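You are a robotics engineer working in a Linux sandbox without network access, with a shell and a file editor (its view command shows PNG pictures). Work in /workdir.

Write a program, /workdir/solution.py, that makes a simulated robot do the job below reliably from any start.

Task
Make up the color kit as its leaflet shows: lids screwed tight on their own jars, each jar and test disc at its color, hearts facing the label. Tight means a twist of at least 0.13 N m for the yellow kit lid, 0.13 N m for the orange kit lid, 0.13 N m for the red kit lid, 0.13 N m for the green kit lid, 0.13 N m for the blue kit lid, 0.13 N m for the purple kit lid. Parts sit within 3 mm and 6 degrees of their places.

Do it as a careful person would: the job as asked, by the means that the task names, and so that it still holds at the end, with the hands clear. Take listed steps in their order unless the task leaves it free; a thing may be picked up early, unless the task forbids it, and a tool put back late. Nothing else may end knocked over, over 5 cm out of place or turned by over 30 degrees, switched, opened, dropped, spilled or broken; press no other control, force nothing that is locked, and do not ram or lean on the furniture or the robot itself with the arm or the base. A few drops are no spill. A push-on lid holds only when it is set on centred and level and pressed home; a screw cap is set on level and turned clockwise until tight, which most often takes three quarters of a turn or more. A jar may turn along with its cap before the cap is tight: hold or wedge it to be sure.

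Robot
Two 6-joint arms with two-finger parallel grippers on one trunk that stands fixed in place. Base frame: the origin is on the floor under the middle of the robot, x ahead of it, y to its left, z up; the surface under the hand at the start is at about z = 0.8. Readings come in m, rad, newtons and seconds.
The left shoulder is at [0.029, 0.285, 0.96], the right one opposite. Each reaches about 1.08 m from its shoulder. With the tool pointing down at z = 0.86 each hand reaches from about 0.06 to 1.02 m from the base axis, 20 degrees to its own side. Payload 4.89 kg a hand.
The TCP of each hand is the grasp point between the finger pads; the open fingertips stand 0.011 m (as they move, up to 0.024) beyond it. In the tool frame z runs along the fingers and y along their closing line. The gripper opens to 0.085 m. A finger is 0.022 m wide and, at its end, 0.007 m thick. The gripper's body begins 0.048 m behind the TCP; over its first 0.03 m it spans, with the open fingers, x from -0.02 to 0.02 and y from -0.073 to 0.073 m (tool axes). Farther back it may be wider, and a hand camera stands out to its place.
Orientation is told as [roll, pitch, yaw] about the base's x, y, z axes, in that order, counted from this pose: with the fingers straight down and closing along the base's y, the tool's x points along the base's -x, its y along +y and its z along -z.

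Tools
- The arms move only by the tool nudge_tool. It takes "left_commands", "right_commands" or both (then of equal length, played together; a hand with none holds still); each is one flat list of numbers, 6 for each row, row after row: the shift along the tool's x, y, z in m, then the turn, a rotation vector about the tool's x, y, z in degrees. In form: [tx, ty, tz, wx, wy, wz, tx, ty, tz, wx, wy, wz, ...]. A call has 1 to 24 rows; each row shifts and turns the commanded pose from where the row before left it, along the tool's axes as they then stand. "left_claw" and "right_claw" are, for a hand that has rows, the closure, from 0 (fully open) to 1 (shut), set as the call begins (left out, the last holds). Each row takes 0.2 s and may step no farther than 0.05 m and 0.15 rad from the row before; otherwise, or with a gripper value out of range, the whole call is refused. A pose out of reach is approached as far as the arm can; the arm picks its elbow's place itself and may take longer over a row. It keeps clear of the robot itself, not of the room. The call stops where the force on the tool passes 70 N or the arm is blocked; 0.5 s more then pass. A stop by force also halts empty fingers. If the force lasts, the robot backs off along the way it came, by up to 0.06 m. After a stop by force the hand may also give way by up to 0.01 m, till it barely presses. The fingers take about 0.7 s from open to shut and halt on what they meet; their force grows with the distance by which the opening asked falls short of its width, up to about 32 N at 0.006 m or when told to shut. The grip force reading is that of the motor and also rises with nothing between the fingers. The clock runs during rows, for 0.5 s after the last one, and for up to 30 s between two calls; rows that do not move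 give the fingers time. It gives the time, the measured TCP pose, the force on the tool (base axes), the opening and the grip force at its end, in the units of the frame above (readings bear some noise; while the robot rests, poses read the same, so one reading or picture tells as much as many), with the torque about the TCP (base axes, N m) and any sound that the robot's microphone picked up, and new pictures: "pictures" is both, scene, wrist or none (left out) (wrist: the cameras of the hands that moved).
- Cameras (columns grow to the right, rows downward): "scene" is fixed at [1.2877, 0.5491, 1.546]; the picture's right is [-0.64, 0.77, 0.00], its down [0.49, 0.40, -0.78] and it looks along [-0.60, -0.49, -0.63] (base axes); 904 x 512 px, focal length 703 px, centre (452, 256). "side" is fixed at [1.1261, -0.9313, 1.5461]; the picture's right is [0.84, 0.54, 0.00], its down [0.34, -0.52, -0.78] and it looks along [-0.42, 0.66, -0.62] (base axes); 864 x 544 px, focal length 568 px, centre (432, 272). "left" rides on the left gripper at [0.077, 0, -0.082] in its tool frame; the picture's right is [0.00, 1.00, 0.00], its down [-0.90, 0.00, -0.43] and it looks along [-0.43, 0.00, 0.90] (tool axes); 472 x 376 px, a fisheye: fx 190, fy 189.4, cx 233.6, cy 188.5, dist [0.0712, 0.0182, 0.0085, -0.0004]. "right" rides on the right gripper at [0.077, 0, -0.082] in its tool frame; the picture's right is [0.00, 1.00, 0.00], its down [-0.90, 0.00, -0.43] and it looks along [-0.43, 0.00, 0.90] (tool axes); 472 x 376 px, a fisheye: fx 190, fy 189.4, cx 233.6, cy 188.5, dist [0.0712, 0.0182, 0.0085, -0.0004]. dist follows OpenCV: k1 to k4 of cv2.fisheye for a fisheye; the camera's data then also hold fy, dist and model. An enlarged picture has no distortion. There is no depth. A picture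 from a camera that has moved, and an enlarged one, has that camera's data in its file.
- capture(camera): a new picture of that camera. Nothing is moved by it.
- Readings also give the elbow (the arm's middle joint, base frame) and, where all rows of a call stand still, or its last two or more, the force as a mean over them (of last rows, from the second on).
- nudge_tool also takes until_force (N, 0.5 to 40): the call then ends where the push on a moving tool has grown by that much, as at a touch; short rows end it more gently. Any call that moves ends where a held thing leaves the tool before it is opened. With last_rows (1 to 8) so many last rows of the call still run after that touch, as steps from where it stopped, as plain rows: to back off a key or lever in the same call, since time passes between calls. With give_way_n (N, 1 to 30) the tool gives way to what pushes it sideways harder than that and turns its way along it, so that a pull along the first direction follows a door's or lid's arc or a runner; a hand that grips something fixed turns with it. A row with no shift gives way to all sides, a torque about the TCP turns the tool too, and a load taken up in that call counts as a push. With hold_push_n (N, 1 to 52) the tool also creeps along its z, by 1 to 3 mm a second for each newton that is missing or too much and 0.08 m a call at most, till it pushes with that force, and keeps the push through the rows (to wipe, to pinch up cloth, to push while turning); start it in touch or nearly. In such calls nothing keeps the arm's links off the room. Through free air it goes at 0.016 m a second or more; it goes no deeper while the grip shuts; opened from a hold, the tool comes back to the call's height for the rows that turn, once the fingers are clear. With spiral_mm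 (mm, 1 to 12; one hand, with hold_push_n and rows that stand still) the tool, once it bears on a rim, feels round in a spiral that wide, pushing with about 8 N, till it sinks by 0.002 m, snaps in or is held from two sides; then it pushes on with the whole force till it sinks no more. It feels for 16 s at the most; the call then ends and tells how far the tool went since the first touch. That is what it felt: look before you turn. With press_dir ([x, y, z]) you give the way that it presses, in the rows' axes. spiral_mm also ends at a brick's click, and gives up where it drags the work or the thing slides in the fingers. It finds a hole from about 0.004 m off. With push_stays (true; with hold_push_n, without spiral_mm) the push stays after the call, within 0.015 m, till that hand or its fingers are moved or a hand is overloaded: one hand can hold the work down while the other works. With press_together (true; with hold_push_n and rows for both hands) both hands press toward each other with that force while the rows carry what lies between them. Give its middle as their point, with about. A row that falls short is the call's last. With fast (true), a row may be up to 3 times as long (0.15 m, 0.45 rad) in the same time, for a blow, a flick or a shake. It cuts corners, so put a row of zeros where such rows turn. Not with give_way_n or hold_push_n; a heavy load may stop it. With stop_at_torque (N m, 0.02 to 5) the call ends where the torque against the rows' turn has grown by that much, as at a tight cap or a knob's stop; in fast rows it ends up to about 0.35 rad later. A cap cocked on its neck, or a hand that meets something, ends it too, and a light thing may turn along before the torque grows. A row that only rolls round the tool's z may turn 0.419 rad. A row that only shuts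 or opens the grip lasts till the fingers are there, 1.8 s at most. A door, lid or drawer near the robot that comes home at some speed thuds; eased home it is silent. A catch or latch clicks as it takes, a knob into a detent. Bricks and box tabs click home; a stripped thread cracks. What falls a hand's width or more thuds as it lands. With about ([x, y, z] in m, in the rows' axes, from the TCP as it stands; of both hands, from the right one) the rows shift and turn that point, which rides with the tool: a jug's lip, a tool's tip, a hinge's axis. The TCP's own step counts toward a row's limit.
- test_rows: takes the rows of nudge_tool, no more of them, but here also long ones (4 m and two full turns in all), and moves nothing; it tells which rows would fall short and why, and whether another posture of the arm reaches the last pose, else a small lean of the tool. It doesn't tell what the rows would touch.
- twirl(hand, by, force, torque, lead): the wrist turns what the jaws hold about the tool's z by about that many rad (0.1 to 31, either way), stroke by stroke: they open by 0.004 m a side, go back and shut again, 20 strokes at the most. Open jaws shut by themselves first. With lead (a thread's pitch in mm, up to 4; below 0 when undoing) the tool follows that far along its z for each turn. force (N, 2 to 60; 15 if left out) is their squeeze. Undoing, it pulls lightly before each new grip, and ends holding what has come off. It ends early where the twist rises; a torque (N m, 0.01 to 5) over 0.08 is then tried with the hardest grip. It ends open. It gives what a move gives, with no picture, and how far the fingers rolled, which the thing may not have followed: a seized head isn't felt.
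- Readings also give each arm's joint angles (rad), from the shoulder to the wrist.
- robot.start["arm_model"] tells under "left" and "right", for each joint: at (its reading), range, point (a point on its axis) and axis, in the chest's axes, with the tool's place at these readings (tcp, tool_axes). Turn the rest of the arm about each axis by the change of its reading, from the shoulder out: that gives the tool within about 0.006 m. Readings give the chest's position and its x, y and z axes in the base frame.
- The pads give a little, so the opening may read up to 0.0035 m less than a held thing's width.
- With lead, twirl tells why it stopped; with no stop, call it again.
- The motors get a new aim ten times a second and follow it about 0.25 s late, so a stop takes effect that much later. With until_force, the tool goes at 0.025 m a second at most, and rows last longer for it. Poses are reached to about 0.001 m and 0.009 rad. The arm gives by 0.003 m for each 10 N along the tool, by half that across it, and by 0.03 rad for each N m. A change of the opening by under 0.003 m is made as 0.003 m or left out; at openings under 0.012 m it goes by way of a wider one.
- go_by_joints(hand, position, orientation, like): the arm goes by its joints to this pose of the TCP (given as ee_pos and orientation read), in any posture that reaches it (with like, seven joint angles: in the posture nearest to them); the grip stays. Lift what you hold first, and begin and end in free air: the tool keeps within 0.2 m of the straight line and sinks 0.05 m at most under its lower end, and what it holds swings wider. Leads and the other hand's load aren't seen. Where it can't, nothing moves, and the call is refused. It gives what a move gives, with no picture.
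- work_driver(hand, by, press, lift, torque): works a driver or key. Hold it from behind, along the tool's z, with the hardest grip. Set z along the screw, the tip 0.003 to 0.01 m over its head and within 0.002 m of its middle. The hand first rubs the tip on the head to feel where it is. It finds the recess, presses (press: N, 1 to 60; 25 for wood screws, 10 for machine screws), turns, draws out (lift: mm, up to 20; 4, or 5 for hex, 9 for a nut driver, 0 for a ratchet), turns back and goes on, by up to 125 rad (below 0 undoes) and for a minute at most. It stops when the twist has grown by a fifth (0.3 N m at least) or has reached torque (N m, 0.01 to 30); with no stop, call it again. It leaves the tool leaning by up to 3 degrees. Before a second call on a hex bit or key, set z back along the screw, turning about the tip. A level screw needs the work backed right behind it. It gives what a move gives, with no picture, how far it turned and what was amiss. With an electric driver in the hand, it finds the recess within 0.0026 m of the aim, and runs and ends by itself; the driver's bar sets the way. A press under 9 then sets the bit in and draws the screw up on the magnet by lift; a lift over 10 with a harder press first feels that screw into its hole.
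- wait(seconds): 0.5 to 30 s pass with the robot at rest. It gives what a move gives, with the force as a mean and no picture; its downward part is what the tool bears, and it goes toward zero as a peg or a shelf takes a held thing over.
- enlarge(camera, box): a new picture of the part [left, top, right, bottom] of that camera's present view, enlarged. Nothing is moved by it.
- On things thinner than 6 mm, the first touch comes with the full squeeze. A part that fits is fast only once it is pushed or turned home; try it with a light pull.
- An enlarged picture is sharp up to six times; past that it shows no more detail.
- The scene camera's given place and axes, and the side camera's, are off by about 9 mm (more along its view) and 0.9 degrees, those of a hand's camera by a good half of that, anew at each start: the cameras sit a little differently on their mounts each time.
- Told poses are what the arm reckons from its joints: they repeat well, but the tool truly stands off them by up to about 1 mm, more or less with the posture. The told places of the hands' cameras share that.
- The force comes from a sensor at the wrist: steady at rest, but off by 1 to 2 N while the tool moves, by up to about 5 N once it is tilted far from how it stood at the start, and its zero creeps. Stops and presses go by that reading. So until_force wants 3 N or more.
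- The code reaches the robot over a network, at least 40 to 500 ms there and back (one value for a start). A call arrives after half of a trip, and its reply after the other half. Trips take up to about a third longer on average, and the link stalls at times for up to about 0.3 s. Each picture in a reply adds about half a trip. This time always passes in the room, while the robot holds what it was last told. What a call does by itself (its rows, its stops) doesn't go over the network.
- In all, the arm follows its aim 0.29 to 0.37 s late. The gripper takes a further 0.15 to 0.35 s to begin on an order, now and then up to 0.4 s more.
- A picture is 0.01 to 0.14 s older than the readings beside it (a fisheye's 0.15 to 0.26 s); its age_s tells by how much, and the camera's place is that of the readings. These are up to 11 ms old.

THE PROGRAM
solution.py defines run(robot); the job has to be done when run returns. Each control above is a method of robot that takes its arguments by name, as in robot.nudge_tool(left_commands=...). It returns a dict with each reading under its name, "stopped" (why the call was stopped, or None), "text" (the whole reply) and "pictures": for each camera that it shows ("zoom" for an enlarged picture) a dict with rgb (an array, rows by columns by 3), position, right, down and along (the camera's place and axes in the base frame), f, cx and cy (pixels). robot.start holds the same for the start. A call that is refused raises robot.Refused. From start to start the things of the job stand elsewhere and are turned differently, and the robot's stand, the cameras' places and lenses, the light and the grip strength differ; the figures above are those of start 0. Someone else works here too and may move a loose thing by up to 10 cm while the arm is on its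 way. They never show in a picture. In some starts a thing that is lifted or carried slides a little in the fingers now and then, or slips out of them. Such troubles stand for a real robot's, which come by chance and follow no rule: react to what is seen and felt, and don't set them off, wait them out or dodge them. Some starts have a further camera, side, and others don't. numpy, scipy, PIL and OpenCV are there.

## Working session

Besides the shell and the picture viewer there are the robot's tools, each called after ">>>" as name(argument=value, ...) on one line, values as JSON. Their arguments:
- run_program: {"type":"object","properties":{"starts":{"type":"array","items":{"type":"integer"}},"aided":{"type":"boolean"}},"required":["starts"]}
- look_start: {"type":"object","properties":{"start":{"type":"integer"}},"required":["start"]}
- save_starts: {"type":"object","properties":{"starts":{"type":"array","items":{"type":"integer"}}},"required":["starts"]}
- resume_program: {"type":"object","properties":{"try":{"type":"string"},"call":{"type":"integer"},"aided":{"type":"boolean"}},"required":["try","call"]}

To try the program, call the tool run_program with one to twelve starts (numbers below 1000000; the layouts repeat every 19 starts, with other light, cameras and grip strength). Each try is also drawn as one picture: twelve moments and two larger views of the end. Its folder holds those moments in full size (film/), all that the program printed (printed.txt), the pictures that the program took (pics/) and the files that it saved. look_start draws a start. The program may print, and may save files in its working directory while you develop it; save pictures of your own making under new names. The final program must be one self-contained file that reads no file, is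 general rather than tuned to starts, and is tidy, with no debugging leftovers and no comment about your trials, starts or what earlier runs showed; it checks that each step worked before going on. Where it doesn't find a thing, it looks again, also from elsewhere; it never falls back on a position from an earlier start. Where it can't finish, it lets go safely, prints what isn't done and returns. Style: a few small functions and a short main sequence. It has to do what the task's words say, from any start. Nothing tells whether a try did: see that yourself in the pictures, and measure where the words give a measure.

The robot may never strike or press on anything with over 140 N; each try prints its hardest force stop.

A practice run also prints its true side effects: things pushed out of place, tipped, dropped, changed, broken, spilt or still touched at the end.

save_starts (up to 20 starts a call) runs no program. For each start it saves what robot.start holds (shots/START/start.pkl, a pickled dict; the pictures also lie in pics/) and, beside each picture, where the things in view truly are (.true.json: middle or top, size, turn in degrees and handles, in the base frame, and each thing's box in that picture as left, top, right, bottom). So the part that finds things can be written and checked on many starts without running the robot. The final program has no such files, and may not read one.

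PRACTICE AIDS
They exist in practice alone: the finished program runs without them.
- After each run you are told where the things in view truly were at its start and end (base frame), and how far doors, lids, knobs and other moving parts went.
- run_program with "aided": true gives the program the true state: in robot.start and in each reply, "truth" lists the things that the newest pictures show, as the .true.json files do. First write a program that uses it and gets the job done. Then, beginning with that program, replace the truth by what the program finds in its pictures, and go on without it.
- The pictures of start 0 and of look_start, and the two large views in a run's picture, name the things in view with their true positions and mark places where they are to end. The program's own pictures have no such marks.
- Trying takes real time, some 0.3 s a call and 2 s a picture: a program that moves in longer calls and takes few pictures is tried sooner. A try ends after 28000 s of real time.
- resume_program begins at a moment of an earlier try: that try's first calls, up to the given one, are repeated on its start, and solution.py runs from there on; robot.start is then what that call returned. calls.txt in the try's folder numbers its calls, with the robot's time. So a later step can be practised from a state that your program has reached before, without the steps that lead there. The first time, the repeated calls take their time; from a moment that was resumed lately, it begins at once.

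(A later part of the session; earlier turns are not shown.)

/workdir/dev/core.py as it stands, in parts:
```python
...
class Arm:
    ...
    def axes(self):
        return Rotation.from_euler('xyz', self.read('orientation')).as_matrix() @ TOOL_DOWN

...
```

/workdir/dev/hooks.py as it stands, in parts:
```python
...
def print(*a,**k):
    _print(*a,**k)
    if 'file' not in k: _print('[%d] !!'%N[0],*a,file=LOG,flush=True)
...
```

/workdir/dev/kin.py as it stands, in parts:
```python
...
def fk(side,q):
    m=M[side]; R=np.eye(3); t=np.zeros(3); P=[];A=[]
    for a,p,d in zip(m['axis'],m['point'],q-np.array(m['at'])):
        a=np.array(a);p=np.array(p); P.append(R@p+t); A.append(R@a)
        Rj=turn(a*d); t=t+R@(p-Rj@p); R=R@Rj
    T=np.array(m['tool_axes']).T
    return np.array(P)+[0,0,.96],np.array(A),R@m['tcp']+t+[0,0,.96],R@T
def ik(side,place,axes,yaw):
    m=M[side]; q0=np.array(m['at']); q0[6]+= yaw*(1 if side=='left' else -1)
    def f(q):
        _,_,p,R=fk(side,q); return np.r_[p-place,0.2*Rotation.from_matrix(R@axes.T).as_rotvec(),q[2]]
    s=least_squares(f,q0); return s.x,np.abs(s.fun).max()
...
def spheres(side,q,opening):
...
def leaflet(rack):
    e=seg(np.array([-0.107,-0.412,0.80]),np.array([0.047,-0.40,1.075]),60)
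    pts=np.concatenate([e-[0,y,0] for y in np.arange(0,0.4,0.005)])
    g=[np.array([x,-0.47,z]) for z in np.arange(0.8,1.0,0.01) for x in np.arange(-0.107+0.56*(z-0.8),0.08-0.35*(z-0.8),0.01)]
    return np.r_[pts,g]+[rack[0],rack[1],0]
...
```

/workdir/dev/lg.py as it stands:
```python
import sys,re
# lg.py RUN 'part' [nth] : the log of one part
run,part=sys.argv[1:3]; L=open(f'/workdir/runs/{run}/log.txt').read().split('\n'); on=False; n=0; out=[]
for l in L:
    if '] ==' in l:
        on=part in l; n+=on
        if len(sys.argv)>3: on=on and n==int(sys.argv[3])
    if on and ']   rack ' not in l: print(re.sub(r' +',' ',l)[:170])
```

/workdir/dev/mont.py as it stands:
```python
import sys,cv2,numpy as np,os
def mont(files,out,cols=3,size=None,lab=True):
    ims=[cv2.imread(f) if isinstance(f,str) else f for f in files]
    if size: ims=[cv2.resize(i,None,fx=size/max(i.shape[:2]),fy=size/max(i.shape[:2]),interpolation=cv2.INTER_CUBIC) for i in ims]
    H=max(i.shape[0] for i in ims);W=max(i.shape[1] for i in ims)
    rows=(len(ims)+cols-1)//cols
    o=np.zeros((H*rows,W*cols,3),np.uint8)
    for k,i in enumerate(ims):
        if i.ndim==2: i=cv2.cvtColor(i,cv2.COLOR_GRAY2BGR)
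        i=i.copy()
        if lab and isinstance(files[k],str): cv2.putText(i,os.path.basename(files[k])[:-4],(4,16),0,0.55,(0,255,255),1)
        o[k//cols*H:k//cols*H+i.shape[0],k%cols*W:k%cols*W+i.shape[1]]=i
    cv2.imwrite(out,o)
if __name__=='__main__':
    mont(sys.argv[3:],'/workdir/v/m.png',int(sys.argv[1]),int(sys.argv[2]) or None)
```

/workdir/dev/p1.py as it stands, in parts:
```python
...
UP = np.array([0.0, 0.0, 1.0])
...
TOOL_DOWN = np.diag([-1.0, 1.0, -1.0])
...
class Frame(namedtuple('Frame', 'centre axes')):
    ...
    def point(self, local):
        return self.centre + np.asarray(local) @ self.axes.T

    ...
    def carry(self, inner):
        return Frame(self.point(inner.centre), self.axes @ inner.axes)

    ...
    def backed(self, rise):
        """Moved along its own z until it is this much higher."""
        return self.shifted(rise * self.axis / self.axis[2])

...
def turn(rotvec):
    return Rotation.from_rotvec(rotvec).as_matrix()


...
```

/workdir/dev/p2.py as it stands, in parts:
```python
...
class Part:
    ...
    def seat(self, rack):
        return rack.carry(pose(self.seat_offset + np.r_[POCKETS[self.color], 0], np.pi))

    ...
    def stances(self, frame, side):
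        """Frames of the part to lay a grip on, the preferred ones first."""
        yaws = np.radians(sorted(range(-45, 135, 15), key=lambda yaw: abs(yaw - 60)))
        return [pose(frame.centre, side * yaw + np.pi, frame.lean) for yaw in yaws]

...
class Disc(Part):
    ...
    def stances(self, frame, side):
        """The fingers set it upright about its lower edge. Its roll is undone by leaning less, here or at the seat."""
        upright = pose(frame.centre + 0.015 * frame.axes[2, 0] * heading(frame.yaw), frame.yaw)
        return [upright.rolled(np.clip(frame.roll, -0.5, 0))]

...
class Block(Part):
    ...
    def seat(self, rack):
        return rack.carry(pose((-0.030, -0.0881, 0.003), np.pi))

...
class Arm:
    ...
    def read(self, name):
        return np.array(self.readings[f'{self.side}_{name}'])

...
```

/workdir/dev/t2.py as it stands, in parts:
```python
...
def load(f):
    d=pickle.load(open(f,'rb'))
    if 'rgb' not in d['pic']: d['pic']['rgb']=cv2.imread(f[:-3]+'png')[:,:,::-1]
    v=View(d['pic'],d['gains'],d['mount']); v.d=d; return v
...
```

```bash
cd /workdir; grep -c leant runs/01[89]*/log.txt runs/020*/log.txt | grep -v ':0'; grep -h leant runs/01[89]*/log.txt runs/020*/log.txt | sed 's/ Tz [-0-9.]*//; s/  */ /g' | cut -c1-220 | head -30; grep -h "\['" runs/020*/log.txt | sed "s/.*\['//" | sed 's/[-0-9.]\+/N/g' | cut -c1-70 | sort | uniq -c | sort -rn | head
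```

```text
runs/019_start31/log.txt:1
runs/020_start41/log.txt:10
runs/020_start53/log.txt:3
[157] r [4] [757.2, -179.8, 840.5] y-120.1 t4.5 F [-0.8, 0.5, 0.6] w 0.0526 row 15 (): F by as much as was asked; th ['the right forearm leant on something, up to 4 N']
[757] l [4] [639.0, -357.7, 856.6] y89.7 t59.7 F [0.1, 0.9, -1.5] w 0.0424 ['the left forearm leant on something, up to 5 N']
[758] l [4] [641.6, -373.4, 857.4] y89.4 t60.3 F [0.2, 1.0, -2.0] w 0.0424 ['the left forearm leant on something, up to 44 N']
[759] l [] [641.1, -374.4, 856.7] y89.1 t60.1 F [0.7, 0.3, 3.0] w 0.0235 ['the left forearm leant on something, up to 45 N']
[760] l [] [639.4, -374.9, 866.2] y89.3 t59.4 F [-0.2, -0.4, -3.0] w 0.0235 ['the left forearm leant on something, up to 32 N']
[784] l [4] [641.2, -384.5, 857.3] y89.4 t60.2 F [0.0, 0.2, -1.5] w 0.0424 ['the left forearm leant on something, up to 42 N']
[785] l [] [640.3, -385.8, 858.6] y89.0 t60.7 F [0.1, 0.5, -1.4] w 0.0232 ['the left forearm leant on something, up to 46 N']
[786] l [] [639.5, -385.8, 867.2] y89.3 t60.1 F [0.1, 0.5, -2.2] w 0.0232 ['the left forearm leant on something, up to 46 N']
[810] l [4] [640.7, -391.9, 849.5] y89.5 t58.3 F [0.2, 0.2, -1.9] w 0.0432 ['the left forearm leant on something, up to 13 N']
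[811] l [] [640.4, -392.5, 849.2] y89.0 t58.4 F [0.3, -0.2, -1.6] w 0.0281 ['the left forearm leant on something, up to 14 N']
[812] l [] [640.0, -392.7, 865.8] y89.0 t58.2 F [0.5, 0.2, -2.6] w 0.0281 ['the left forearm leant on something, up to 14 N']
[818] l [4] [670.8, -379.0, 856.6] y89.6 t60.5 F [-1.7, 1.4, -1.8] w 0.0424 ['the left forearm leant on something, up to 35 N']
[819] l [] [671.1, -379.7, 857.4] y89.8 t60.5 F [-0.8, 2.2, 3.0] w 0.0232 ['the left forearm leant on something, up to 38 N']
[820] l [] [669.4, -380.7, 867.3] y89.7 t60.0 F [-1.5, 1.8, -2.1] w 0.0232 ['the left forearm leant on something, up to 27 N']
     52 the left tool went since the first touch: [N, N, N]']
     18 right hand out of reach, approached as far as the arm can: row N (row 
     16 left hand out of reach, approached as far as the arm can: row N (row N
     13 the left forearm leant on something, up to N N']
      4 the right tool went since the first touch: [N, N, N]']
```

```bash
cd /workdir; ls runs/020_start41/film; grep -E '^(75[5-9]|760|78[3-6]) ' runs/020_start41/calls.txt; python3 - <<'EOF'
import pickle,numpy as np
for f in 'p0755','p0781':
    d=pickle.load(open(f'runs/020_start41/{f}.pkl','rb')); r=d['readings']; print(r['left_joint angles'],r['left_elbow'],r['left_ee_pos'],d['rack'][0])
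EOF
cat dev/k6.py
```

```text
00_0s.png
01_49s.png
02_109s.png
03_174s.png
04_276s.png
05_451s.png
06_692s.png
07_853s.png
08_1054s.png
09_1302s.png
10_1691s.png
11_2036s.png
755 1462.4 s enlarge
756 1465.0 s nudge_tool
757 1470.8 s nudge_tool
758 1472.8 s nudge_tool
759 1474.5 s nudge_tool
760 1475.9 s nudge_tool
783 1531.0 s nudge_tool
784 1533.0 s nudge_tool
785 1534.8 s nudge_tool
786 1536.2 s nudge_tool
[0.553, 0.981, 0.0, 1.157, 2.786, 0.803, 2.389] [0.357, 0.228, 1.196] [0.64, -0.2934, 0.9066] [ 0.58788014 -0.04146245  0.821     ]
[0.565, 0.991, 0.0, 1.126, 2.766, 0.808, 2.405] [0.3561, 0.2242, 1.1931] [0.6378, -0.3035, 0.9105] [ 0.59108326 -0.05426447  0.821     ]
from kin import *
d=np.radians
racks=[(0.527,-0.05),(0.677,0.1),(0.683,0.0),(0.48,0.05)]
def worst(rel,yaw,lean,op,back=(0,0.04),tip=0.022):
    ax=tool_axes(yaw,lean)
    return '%3d%s'%min((int(c.split()[0]),c.split()[1][:2]) for r in racks for b in back for c in [clearance(r,np.array(rel)-b*ax[:,2],yaw,lean,op,tip=tip)])
L=lambda a,h: lean_to(UP*np.cos(d(a))+heading(d(h))*np.sin(d(a)))
if __name__=='__main__':
  for rel in ((0.071,-0.283),(0.095,-0.283),(0.011,-0.283),(0.071,-0.228)):
    print('disc',rel,[(a,worst((*rel,0.828),d(-90),L(a,90),0.014)) for a in (0,10,15,20,25,30)],'inspect',worst((rel[0]-0.045,rel[1],0.911),0,L(0,0),0.07,(0,),0))
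  for rel in ((-0.066,-0.33),(-0.066,-0.29),(-0.03,-0.33),(-0.1,-0.3)):
    print('lid',rel,[(y,worst((*rel,0.808),d(y),L(0,0),0.053)) for y in (0,-45,-90)],'lean15',worst((*rel,0.808),d(-90),L(15,90),0.053),'inspect',worst((rel[0]-0.045,rel[1],0.894),0,L(0,0),0.07,(0,),0))
  for rel in ((-0.04,-0.352),(-0.015,-0.352)):
    print('block',rel,[((ly,lx),worst((rel[0]+0.013,rel[1],0.8135),0,np.array([-d(ly),d(lx),0]),0.027,(0,0.03,0.055))) for ly,lx in ((7,15),(7,0),(15,15),(15,0),(20,10))],'inspect',worst((rel[0],rel[1]+0.045,0.897),d(-90),L(0,0),0.07,(0,),0),'rise',[worst((rel[0]+0.013,rel[1],z),0,np.array([-d(7),d(15),0]),0.012,(0,)) for z in (0.85,0.88,0.91)])
  for rel in ((0.036,-0.35),(0.1,-0.36),(0.14,-0.346)):
    print('bottle',rel,[(y,worst((*rel,0.828),d(-y),L(30,180-y),0.043,(0,0.055))) for y in (25,40,55)],'inspect',[worst((rel[0],rel[1]+b,z),d(-90),L(a,90),0.07,(0,),0) for b,z,a in ((0.045,0.919,0),(0.045,0.919,15),(0.045,0.96,0))])
  print('lookouts',worst((-0.05,-0.2,1.0),0,L(0,0),0.085,(0,),0),worst((0.08,-0.21,1.1),0,L(0,0),0.085,(0,),0))
```

```bash
cd /workdir; f() { python3 dev/lg.py "$@" | cut -c1-135 | sed 's/ Tz [-0-9.]*//'; }; f 020_start33 'block' 1 | head -24; f 020_start33 bottle 2 | head -8; echo; f 020_start45 'green jar' 1 | grep -v rack_st | head -34; echo;  f 020_start50 'green jar' 1 | head -12; grep -h 'out of reach' runs/020*/log.txt | sed 's/  */ /g' | awk '{print $2,$4,$5,$6,$7,$8}' | sed 's/\.[0-9]//g' | sort | uniq | awk 'NR%2' | head -20
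```

```text
[765] == graphite block clock 1326.0 real 3399
[771] sight 1.7 [492.9, -348.9, 810.5] y2.4 t0.0 
[772] sight 0.5 [519.4, -378.9, 811.5] y0.4 t0.0 
[773] sight 0.3 [738.2, -359.1, 812.0] y-32.8 t0.0 
[774] sight 0.7 [516.9, -462.8, 810.6] y28.3 t0.0 
[781] sight 1.9 [493.3, -349.1, 813.2] y2.4 t0.0 
[783] l [4] [494.0, -344.8, 832.1] y92.5 t34.8 F [0.0, -0.1, 2.4] w 0.0852 
[784] l [] [494.0, -344.6, 832.1] y92.6 t34.8 F [0.1, 0.4, 5.0] w 0.0701 
[785] grasp left [493.2, -345.0, 830.7] y92.4 t35.0 reach 0.75
[788] rack_stands False
[793] l [4] [450.1, 47.4, 871.1] y2.0 t35.2 F [0.7, 0.8, -0.2] w 0.0701 row 8 (): F by as much as was asked; the 
[794] l [8] [450.8, 47.2, 870.6] y1.9 t35.1 F [-0.1, 1.7, 8.3] w 0.0701 
[795] l [8, 3] [452.3, 47.1, 869.8] y0.9 t35.1 F [0.7, 0.4, 7.4] w 0.0701 ['the left tool went since the first touch: [0.0013, -
[795] insert False
[798] rack_stands False
[803] l [4] [450.1, 48.4, 863.6] y2.3 t35.1 F [0.5, 1.0, -0.7] w 0.0701 row 11 (): F by as much as was asked; th 
[804] l [8] [450.1, 48.4, 863.2] y2.2 t35.1 F [-0.6, 2.5, 5.5] w 0.0701 
[805] l [8, 3] [450.0, 51.9, 844.6] y4.6 t35.0 F [1.0, 0.7, 0.0] w 0.0701 row 2 (): it sank and bears again, or is ['the left t
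[805] insert False
[808] rack_stands False
[813] l [4] [451.1, 47.6, 843.3] y2.5 t34.9 F [0.2, 0.0, 0.0] w 0.0701 row 19 (): F by as much as was asked; th 
[814] l [8] [451.5, 47.3, 842.6] y2.8 t35.0 F [-0.1, 0.8, 8.9] w 0.0701 
[814] insert True
[815] l [] [451.6, 47.3, 842.6] y2.8 t35.0 F [1.1, 0.8, -0.1] w 0.0788 
[984] == green bottle clock 1722.4 real 4155
[988] sight 0.2 [474.0, -40.6, 835.6] y88.9 t1.4 
[988] seated green bottle False None
[993] sight 0.0 [615.8, 94.5, 830.3] y153.2 t20.8 
[994] sight 0.3 [473.4, -45.0, 827.1] y93.9 t2.1 
[995] sight 0.0 [633.7, 39.2, 834.7] y142.8 t0.9 
[998] sight 0.0 [616.1, 92.8, 829.9] y115.0 t15.4 
[999] sight 0.0 [630.9, 30.1, 836.0] y111.8 t21.0 

[80] == green jar clock 152.4 real 393
[85] sight 0.0 [548.4, 112.8, 823.4] y50.2 t10.1 
[86] sight 1.4 [740.2, 270.7, 819.5] y-148.3 t58.7 
[89] sight 0.8 [736.1, 269.0, 813.4] y50.5 t61.1 
[89] !! green jar: gone from where it was seen
[90] l [] [695.1, 271.6, 904.8] y-0.1 t0.4 F [0.5, -0.2, 0.6] w 0.0525 
[95] sight 0.0 [703.9, -37.0, 828.0] y-179.3 t1.3 
[95] seated green jar False None
[100] sight 0.0 [548.6, 113.1, 823.7] y50.4 t9.8 
[101] sight 1.4 [740.3, 271.0, 819.3] y-147.9 t58.2 
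[104] sight 0.9 [734.3, 270.2, 818.6] y40.6 t43.5 
[106] l [4] [720.7, 272.2, 834.2] y-0.0 t43.6 F [-1.2, 1.5, 3.7] w 0.0525 
[107] l [] [720.6, 272.2, 834.1] y-0.0 t43.6 F [-1.1, 1.5, 3.6] w 0.0369 
[108] grasp left [720.0, 271.8, 833.8] y-0.0 t43.5 reach 0.50
[112] sight 0.0 [702.4, -36.2, 877.3] y84.8 t8.6 
[113] l [4] [704.4, -36.3, 859.5] y-94.6 t0.4 F [0.6, -0.2, 1.4] w 0.0369 row 15 (): F by as much as was asked; th 
[114] l [8] [704.6, -36.5, 859.5] y-94.6 t0.3 F [-0.8, 0.9, 8.3] w 0.0369 
[115] l [8, 3] [703.0, -37.7, 856.7] y-94.5 t0.3 F [3.1, 0.6, 8.1] w 0.0363 ['the left tool went since the first touch: [-0.00
[115] insert False
[119] sight 0.0 [703.4, -35.6, 878.1] y84.6 t7.4 
[120] l [4] [703.8, -37.0, 856.8] y-94.5 t0.2 F [0.7, -0.3, 1.2] w 0.0363 row 15 (): F by as much as was asked; th 
[121] l [8] [704.0, -37.1, 856.7] y-94.5 t0.2 F [-0.4, 0.0, 8.1] w 0.0363 
[122] l [8, 3] [705.0, -35.7, 855.7] y-95.2 t0.2 F [-8.0, 0.2, 9.0] w 0.0363 ['the left tool went since the first touch: [0.000
[122] insert False
[126] sight 0.0 [701.7, -36.5, 877.9] y86.0 t9.0 
[127] l [4] [704.2, -37.5, 855.7] y-94.6 t0.2 F [0.5, -0.2, 1.1] w 0.0363 row 16 (): F by as much as was asked; th 
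[128] l [8] [704.3, -37.7, 855.6] y-94.6 t0.1 F [-0.5, 0.1, 8.1] w 0.0363 
[129] l [8, 3] [706.2, -39.4, 855.4] y-95.3 t0.3 F [3.5, 3.4, 7.2] w 0.0363 ['the left tool went since the first touch: [0.0016
[129] insert False
[133] l [4] [721.0, 271.5, 839.6] y-0.0 t43.5 F [-0.2, 1.7, 4.1] w 0.0363 row 12 (): F by as much as was asked; th 
[134] l [8] [720.5, 271.2, 839.7] y-0.1 t43.9 F [1.3, 2.8, 7.4] w 0.0363 
[135] l [8, 3] [720.0, 273.5, 838.3] y0.8 t44.2 F [-2.9, -0.3, 11.6] w 0.0363 ['the left tool went since the first touch: [-0.
[136] l [] [719.9, 273.5, 838.3] y0.8 t44.3 F [-1.5, 1.0, 3.4] w 0.0465 
[137] !! green jar: it does not go into its place

[83] == green jar clock 119.6 real 327
[88] sight 0.0 [565.2, 313.3, 823.7] y19.9 t3.1 
[89] sight 1.9 [788.4, 424.4, 822.5] y-148.1 t5.0 
[92] sight 2.1 [782.2, 425.3, 827.4] y174.3 t1.0 
[94] l [4] [783.4, 425.8, 849.3] y-14.8 t1.0 F [0.0, -0.6, 0.5] w 0.0524 
[95] l [] [783.4, 425.8, 849.8] y-14.8 t0.9 F [0.1, -0.3, 1.4] w 0.0328 
[96] !! green jar: not in the fingers
[97] l [] [783.0, 425.7, 869.1] y-14.9 t1.0 F [-0.3, 0.3, -0.7] w 0.0524 
[102] sight 0.0 [652.7, 184.5, 828.0] y179.9 t0.7 
[102] seated green jar False None
[107] sight 0.0 [565.1, 313.5, 823.8] y19.7 t3.0 
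[108] sight 2.6 [802.7, 450.2, 814.0] y-143.9 t0.8 
l [560, -223, 1136] y-0 t0
l [565, -224, 1129] y-0 t0
l [645, -83, 902] y-5 t34
l [646, -82, 909] y-13 t33
l [647, -80, 913] y-9 t33
l [647, -81, 912] y-9 t33
l [764, -22, 951] y30 t32
l [767, -23, 930] y29 t32
r [684, 116, 1119] y0 t0
r [714, -11, 915] y-4 t34
r [750, -89, 896] y-3 t34
r [751, -95, 911] y-4 t34
r [752, -95, 913] y-4 t34
r [755, -100, 912] y-6 t34
r [755, -95, 916] y-9 t33
r [756, -100, 915] y-6 t33
r [756, -94, 904] y-9 t33
```

```bash
cd /workdir; python3 dev/mont.py 4 380 runs/020_start45/p0086.png runs/020_start45/p0089.png runs/020_start45/p0112.png runs/020_start50/p0092.png runs/020_start33/p0787.png runs/020_start33/p0792.png runs/020_start33/p0988.png runs/020_start48/p0721.png runs/020_start48/p0716.png runs/020_start48/p0764.png runs/020_start20/p0720.png runs/020_start41/p0755.png 2>&1 | tail -1; ls runs/020_start33/p07[89]*.png; python3 dev/lg.py 020_start45 'green jar' 1 | tail -14 | cut -c1-130
```

```text
AttributeError: 'NoneType' object has no attribute 'shape'
runs/020_start33/p0781.png
runs/020_start33/p0788.png
runs/020_start33/p0791.png
runs/020_start33/p0798.png
[142] seated green jar False None
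[147] sight 0.0 [547.4, 113.0, 823.7] y49.7 t9.7 
[148] sight 2.4 [728.8, 272.9, 819.7] y-144.6 t0.7 
[151] sight 2.1 [727.3, 273.0, 822.2] y179.5 t0.3 
[153] l [4] [727.1, 273.1, 843.3] y90.1 t0.2 F [0.1, -0.5, 0.7] Tz 0.01 w 0.0525 
[154] l [] [727.2, 273.1, 843.4] y89.9 t0.2 F [0.0, -0.4, 0.7] Tz 0.02 w 0.0369 
[155] grasp left [727.2, 273.0, 843.1] y90.0 t0.3 reach 0.70
[158] rack_stands True
[159] sight 1.9 [704.3, -37.6, 876.3] y86.5 t0.4 
[160] l [4] [704.2, -38.8, 851.5] y-96.4 t0.6 F [-0.2, -0.2, 1.3] Tz 0.0 w 0.0369 row 18 (): F by as much as was asked; th 
[160] insert True
[161] l [] [704.2, -38.8, 851.5] y-96.4 t0.6 F [0.1, 0.0, 0.5] Tz 0.01 w 0.0465 
[166] sight 2.5 [704.9, -38.6, 829.5] y-179.6 t0.6 
[166] seated green jar True [-0.3 0. 1.5]
```

```bash
cd /workdir; python3 dev/mont.py 4 380 runs/020_start45/p0086.png runs/020_start45/p0089.png runs/020_start45/p0112.png runs/020_start50/p0092.png runs/020_start33/p0788.png runs/020_start33/p0791.png runs/020_start33/p0988.png runs/020_start48/p0721.png runs/020_start48/p0716.png runs/020_start48/p0764.png runs/020_start20/p0720.png runs/020_start41/p0755.png
```

```text
(no output)
```

View /workdir/v/m.png

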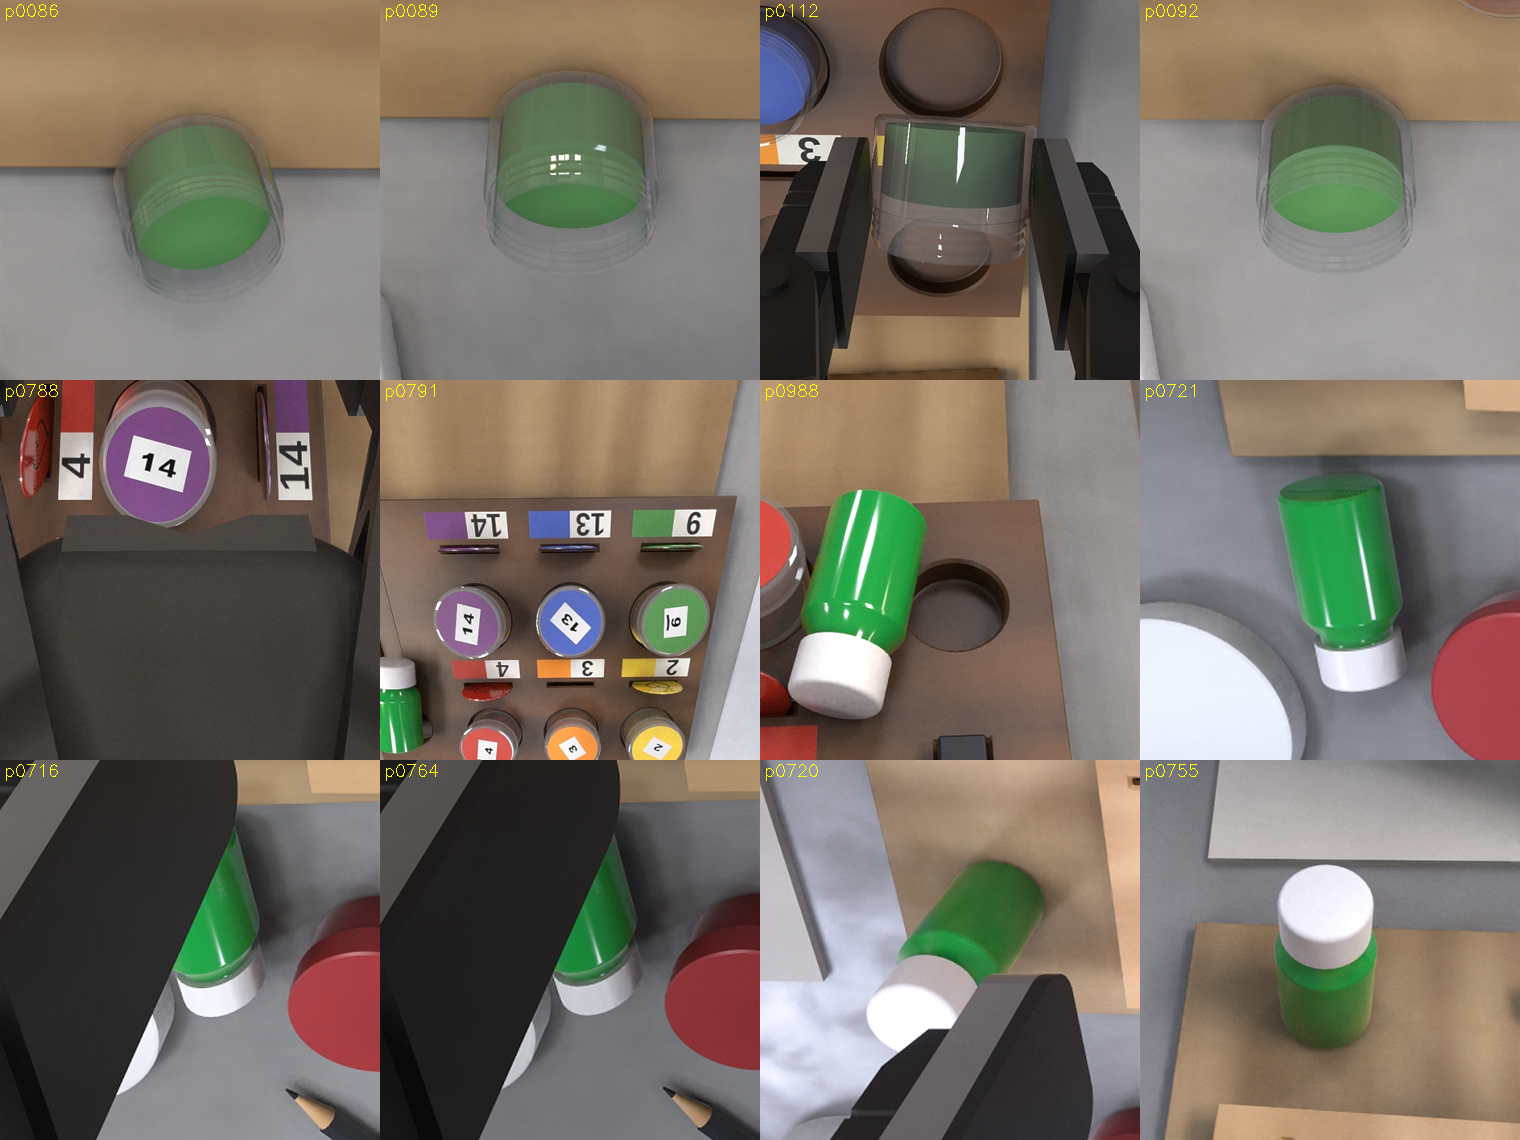

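```bash
cd /workdir/dev; cat > k13.py <<'EOF'
from kin import *
import json,glob
d=np.radians
def solve(side,place,yaw,pitch):
    ax=turn(d(yaw)*UP)@turn([0,d(pitch),0]); q,e=ik(side,np.array(place),ax@TOOL_DOWN,d(yaw)); return q,e
if __name__=='__main__':
  for n,p,pitch in ('5N',(0.639,-0.3577,0.8566),59.7),('44N',(0.6416,-0.3734,0.8574),60.3),('13N',(0.6407,-0.3919,0.8495),58.3),('none',(0.6389,-0.3681,0.8572),59.8),('55',(0.634,-0.369,0.848),55),('50',(0.634,-0.369,0.849),50),('45',(0.634,-0.369,0.850),45):
    q,e=solve('left',p,90,pitch); P=fk('left',q)[0]; print(n,round(e,4),q.round(2),*P[3:].round(3))
EOF
python3 k13.py; python3 - <<'EOF'
import pickle
m=pickle.load(open('/workdir/shots/6/start.pkl','rb'))['arm_model']['left']
for k in m: print(k,m[k])
EOF
```

```text
5N 0.0 [0.61 1.2  0.   0.93 2.9  0.78 2.52] [0.38  0.187 1.115] [ 0.653 -0.004  0.909] [ 0.581 -0.108  0.909] [ 0.639 -0.235  0.928]
44N 0.0 [0.62 1.24 0.   0.85 2.88 0.79 2.54] [0.382 0.18  1.099] [ 0.659 -0.019  0.906] [ 0.585 -0.122  0.906] [ 0.642 -0.25   0.928]
13N 0.0 [0.65 1.28 0.   0.76 2.81 0.82 2.53] [0.381 0.169 1.083] [ 0.66  -0.042  0.907] [ 0.584 -0.143  0.907] [ 0.641 -0.271  0.924]
none 0.0 [ 0.62  1.22 -0.    0.88  2.89  0.79  2.53] [0.38  0.182 1.107] [ 0.655 -0.015  0.908] [ 0.581 -0.118  0.908] [ 0.639 -0.245  0.929]
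55 0.0 [ 0.64  1.2  -0.    0.89  2.79  0.85  2.48] [0.374 0.179 1.115] [ 0.648 -0.023  0.922] [ 0.573 -0.125  0.922] [ 0.634 -0.253  0.929]
50 0.0 [0.65 1.17 0.   0.87 2.67 0.91 2.44] [0.368 0.178 1.124] [ 0.646 -0.033  0.946] [ 0.569 -0.135  0.946] [ 0.634 -0.26   0.94 ]
45 0.0 [0.66 1.16 0.   0.83 2.54 0.98 2.41] [0.363 0.175 1.129] [ 0.645 -0.045  0.969] [ 0.567 -0.145  0.969] [ 0.634 -0.269  0.95 ]
at [0.52325, 0.15097, 0.0, 1.48353, 1.63433, 1.57062, 0.52587]
range [[-2.96706, 2.96706], [-1.65806, 1.95477], [0.0, 0.0], [0.03491, 2.86234], [-1.15192, 4.76475], [-2.96706, 2.96706], [-3.05433, 3.05433]]
point [[0.06, 0.42, 0.0], [-0.009, 0.3005, 0.0], [-0.009, 0.3005, 0.0], [0.1119, 0.382, 0.4202], [0.4507, 0.1865, 0.3952], [0.3873, 0.0765, 0.3952], [0.4739, 0.0265, 0.2952]]
axis [[0.0, 0.0, -1.0], [0.4997, 0.8662, 0.0], [0.0, 0.0, 0.0], [0.4997, 0.8662, 0.0], [-0.4997, -0.8662, 0.0], [0.8662, -0.4997, -0.0001], [0.0001, 0.0001, 1.0]]
slides [False, False, False, False, False, False, False]
tcp [0.4739, 0.0265, 0.1532]
tool_axes [[-1.0, -0.0027, 0.0001], [-0.0027, 1.0, -0.0001], [-0.0001, -0.0001, -1.0]]
```

```bash
cd /workdir/dev; cat > k14.py <<'EOF'
from k13 import *
import kin
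ns={}; exec(''.join(open(f'/workdir/dev/{n}.py').read() for n in('p1','p2')),ns)
def truth(s):
    T={}
    for f in glob.glob(f'../shots/{s}/pics/*.true.json'):
        x=json.load(open(f)); x=x if isinstance(x,list) else x.get('things',x)
        for t in x: T[t['name']]=t
    return T
reach=lambda s,H:max(np.linalg.norm(h.point(0.26*UP)-[0.06,0.42*s,0.96]) for h in H)
def check(side,h,tree,op):
    q,e=ik(side,h.centre,h.axes@TOOL_DOWN,h.yaw); P=fk(side,q)[0]
    c=min(tree.query(pts)[0].min()-r for n,pts,r in spheres(side,q,op))
    return e,min(P[4][2],P[5][2])-0.063-0.844,c
if __name__=='__main__':
 for s in range(19):
    T=truth(s); r=T['color kit rack']; rack=ns['rack_at'](*r['centre'][:2],np.radians(r['yaw']+90)); out=[]
    y=np.array(T['yellow test disc']['centre'][:2])-(0.011,-0.283); tree=cKDTree(leaflet(y))
    b=ns['Bottle']('green'); f=ns['pose'](np.array(T['green kit bottle']['centre'])*(1,1,0)+(0,0,0.834)+(0.015,-0.012,0))
    for pitch in 55,50,45:
        g=ns['grip']((0.0045,0,-0.001),b.width,pitch=pitch); st=b.stances(f,-1)[0]
        H=[st.carry(g),b.seat(rack).carry(g),st.carry(g).backed(0.055)]
        a=1 if reach(1,H)<0.88 or reach(1,H)<reach(-1,H) else -1; side='left' if a>0 else 'right'
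        C=np.array([check(side,h,tree,0.043) for h in H])
        out.append('%s %.3f low %3.0f %3.0f leaf %3.0f%s |'%(side[0],reach(a,H),*C[:2,1]*1000,C[:,2].min()*1000,'!' if C[:,0].max()>1e-3 else ' '))
    print('%2d'%s,*out)
EOF
python3 k14.py
```

```text
 0 l 0.854 low  21  59 leaf  90  | l 0.864 low  46  79 leaf  89  | l 0.876 low  68  97 leaf  88  |
 1 l 0.859 low  16  50 leaf  94  | l 0.870 low  40  72 leaf  83  | r 0.804 low 127 164 leaf  24  |
 2 l 0.816 low  21  56 leaf  98  | l 0.826 low  45  76 leaf  97  | l 0.838 low  67  95 leaf  96  |
 3 l 0.833 low  13  44 leaf  94  | l 0.844 low  38  66 leaf  84  | l 0.858 low  61  87 leaf  74  |
 4 l 0.741 low  15  47 leaf  94  | l 0.753 low  40  68 leaf  93  | l 0.766 low  63  88 leaf  92  |
 5 l 0.630 low  18  47 leaf 164  | l 0.642 low  42  68 leaf 163  | l 0.655 low  65  88 leaf 162  |
 6 l 0.811 low  11  37 leaf  96  | l 0.823 low  36  60 leaf  85  | l 0.837 low  59  81 leaf  75  |
 7 l 0.875 low  13 162 leaf  78  | l 0.871 low  38 175 leaf  66  | r 0.735 low 123 187 leaf  43  |
 8 r 0.877 low 105 142 leaf  46  | r 0.868 low 117 152 leaf  33  | r 0.859 low 129 162 leaf  21  |
 9 l 0.845 low  13  40 leaf  96  | l 0.857 low  37  62 leaf  85  | l 0.871 low  61  83 leaf  75  |
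10 l 0.836 low  23  56 leaf 122  | l 0.846 low  47  76 leaf 122  | l 0.857 low  69  95 leaf 121  |
11 l 0.879 low  15  42 leaf  96  | r 0.790 low 111 151 leaf  39  | r 0.782 low 123 160 leaf  28  |
12 l 0.856 low  28  70 leaf 101  | l 0.865 low  52  88 leaf 100  | l 0.875 low  74 105 leaf  97  |
13 r 0.759 low  96 151 leaf  40  | r 0.749 low 109 162 leaf  25  | r 0.738 low 122 171 leaf   9  |
14 l 0.797 low  14 161 leaf  87  | l 0.809 low  38 173 leaf  86  | l 0.823 low  61 184 leaf  80  |
15 l 0.861 low  14  42 leaf  88  | l 0.872 low  39  65 leaf  76  | r 0.783 low 124 160 leaf  42  |
16 l 0.705 low  13  48 leaf  84  | l 0.717 low  38  69 leaf  84  | l 0.731 low  61  89 leaf  83  |
17 l 0.804 low  14  45 leaf  94  | l 0.816 low  39  67 leaf  93  | l 0.829 low  62  87 leaf  92  |
18 r 0.846 low  97 140 leaf  51  | r 0.838 low 110 150 leaf  39  | r 0.830 low 123 160 leaf  29  |
```

```bash
cd /workdir; f() { python3 dev/lg.py "$@" | cut -c1-150 | sed 's/ Tz [-0-9.]*//'; }; f 020_start25 'green disc' 1 | head -22; f 020_start45 'yellow disc' | tail -24;  f 020_start45 'green disc' 1 | head -24; grep -c 'out of reach' runs/020*/log.txt | grep -v ':0'
```

```text
[558] == green disc clock 967.8 real 2825
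[563] sight 2.8 [606.3, -280.8, 826.1] y177.1 t4.8 roll 0.3 lean 4.8 
[564] sight 0.3 [703.5, -282.8, 826.0] y98.4 t0.1 roll 0.0 lean -0.1 
[567] sight 3.2 [606.1, -281.6, 826.1] y176.2 t5.7 roll 2.1 lean 5.3 
[569] l [4] [605.7, -265.8, 850.3] y86.4 t34.8 F [0.2, -1.6, -0.5] w 0.0141 
[570] l [] [605.8, -265.8, 850.3] y86.0 t34.8 F [0.4, -1.3, -0.8] w 0.0015 
[571] l [] [605.8, -265.9, 870.7] y85.9 t34.8 F [-0.3, -1.9, -0.8] w 0.0 row 2 (): the held thing left the tool; 
[572] !! green disc: not in the fingers
[573] l [] [605.8, -265.9, 870.6] y85.9 t34.8 F [-0.2, -2.1, -0.5] w 0.0141 
[578] sight 0.1 [485.9, 30.6, 827.1] y174.9 t0.1 roll -0.0 lean -0.1 
[578] seated green disc False None
[583] sight 2.9 [607.1, -279.7, 826.0] y177.9 t0.5 roll 0.0 lean 0.5 
[584] sight 0.3 [463.9, -2.7, 826.0] y-174.5 t0.2 roll -0.0 lean 0.2 
[585] sight 0.3 [704.0, -282.8, 825.9] y98.4 t0.0 roll 0.0 lean -0.0 
[588] sight 3.3 [610.8, -284.3, 822.1] y174.6 t1.3 roll 0.1 lean 1.3 
[590] l [4] [612.1, -268.7, 846.5] y84.3 t35.1 F [-0.1, -1.6, -0.5] w 0.0141 
[591] l [] [612.1, -268.7, 846.3] y84.3 t35.1 F [-0.4, -1.0, -0.4] w 0.0015 
[592] grasp left [611.9, -269.2, 845.6] y84.6 t35.0 reach 0.79
[595] rack_stands True
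[596] l [4] [475.1, 41.1, 855.5] y90.2 t34.9 F [-0.9, -1.7, -1.0] w 0.0015 row 17 (): F by as much as was asked; th 
[597] l [8] [475.3, 39.5, 850.0] y90.1 t35.4 F [-1.4, -5.7, 8.9] w 0.0015 
[597] insert True
[1098] sight 1.8 [653.2, -40.3, 840.5] y-177.6 t0.6 
[1098] seated blue lid True [-0.2 2.1 -1.9]
[1102] sight 1.6 [709.2, -44.0, 840.3] y-177.3 t0.8 
[1102] seated green lid True [ 0.3 1.7 -2.1]
[1106] sight 1.9 [591.5, -115.3, 840.5] y-177.4 t0.6 
[1106] seated red lid True [-1.2 1.3 -1.9]
[1110] sight 1.9 [646.9, -119.3, 840.8] y-177.1 t0.2 
[1110] seated orange lid True [-0.7 1.6 -1.6]
[1114] sight 2.0 [702.8, -124.7, 840.6] y-177.7 t0.1 
[1114] seated yellow lid True [-1.3 1.6 -1.8]
[1118] sight 0.5 [602.6, 5.8, 827.1] y85.9 t0.3 roll -0.0 lean 0.3 
[1118] seated purple disc True [ 4. -0. 0.1]
[1123] sight 2.2 [657.0, -0.7, 826.9] y85.8 t13.5 roll -12.0 lean -6.3 
[1123] seated blue disc False None
[1128] sight 1.5 [715.4, -5.5, 826.8] y85.4 t5.0 roll 0.0 lean -5.0 
[1128] seated green disc True [ 1.9 -1.6 -0.2]
[1133] sight 2.4 [652.2, -84.2, 827.0] y82.7 t8.0 roll 8.0 lean -0.1 
[1133] seated orange disc False None
[1138] sight 1.7 [533.2, -104.6, 839.4] y87.6 t2.9 
[1138] seated green bottle True [0.6 1.7 0.4]
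[1143] sight 1.7 [539.2, -24.9, 823.3] y85.8 t0.0 
[1143] seated graphite block True [ 0.6 0.5 -0.7]
[1146] !! Not done: blue disc, red disc, orange disc, yellow disc.

[631] == green disc clock 1433.6 real 3714
[636] sight 2.7 [713.5, -274.4, 826.1] y177.8 t4.6 roll -0.0 lean 4.6 
[639] sight 2.8 [712.5, -274.4, 826.1] y176.7 t5.4 roll 0.1 lean 5.4 
[641] r [4] [711.3, -266.1, 851.6] y86.8 t20.2 F [0.2, -0.3, 0.3] w 0.0141 
[642] r [] [711.2, -266.0, 851.7] y86.8 t20.2 F [0.1, -0.4, 0.4] w 0.0015 
[643] grasp right [711.6, -265.1, 851.5] y86.7 t20.0 reach 0.71
[646] rack_stands True
[647] r [4] [722.1, -10.5, 853.9] y-4.6 t20.0 F [-0.6, -2.2, 1.6] w 0.0015 row 18 (): F by as much as was asked; th 
[647] insert True
[648] r [] [722.3, -10.6, 854.2] y-5.1 t19.9 F [0.0, -2.3, 1.3] w 0.0108 
[653] sight 2.1 [714.2, -9.7, 827.1] y82.9 t8.0 roll -8.0 lean -0.1 
[653] seated green disc False None
[653] !! green disc: not in its place
[654] r [] [715.9, 34.8, 912.5] y-94.4 t0.2 F [0.0, -1.2, 0.3] w 0.0141 
[659] sight 2.1 [713.8, -9.8, 827.1] y82.7 t6.0 roll -6.0 lean -0.0 
[659] seated green disc True [ 0.6 -0.5 0.1]
[664] sight 2.1 [714.3, -9.9, 827.1] y83.2 t8.0 roll -8.0 lean -0.1 
[664] seated green disc False None
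[664] !! green disc: not in its place
[665] r [] [716.5, 34.9, 911.5] y-94.4 t0.3 F [0.0, -1.0, -0.1] w 0.0141 
[670] sight 2.0 [714.1, -10.0, 826.9] y82.2 t6.0 roll -6.0 lean -0.5 
[670] seated green disc True [ 0.5 -0.8 -0.1]
[675] sight 2.1 [714.1, -9.5, 827.1] y82.9 t8.0 roll -8.0 lean 0.0 
[675] seated green disc False None
runs/020_start20/log.txt:4
runs/020_start37/log.txt:4
runs/020_start45/log.txt:25
runs/020_start50/log.txt:1
```

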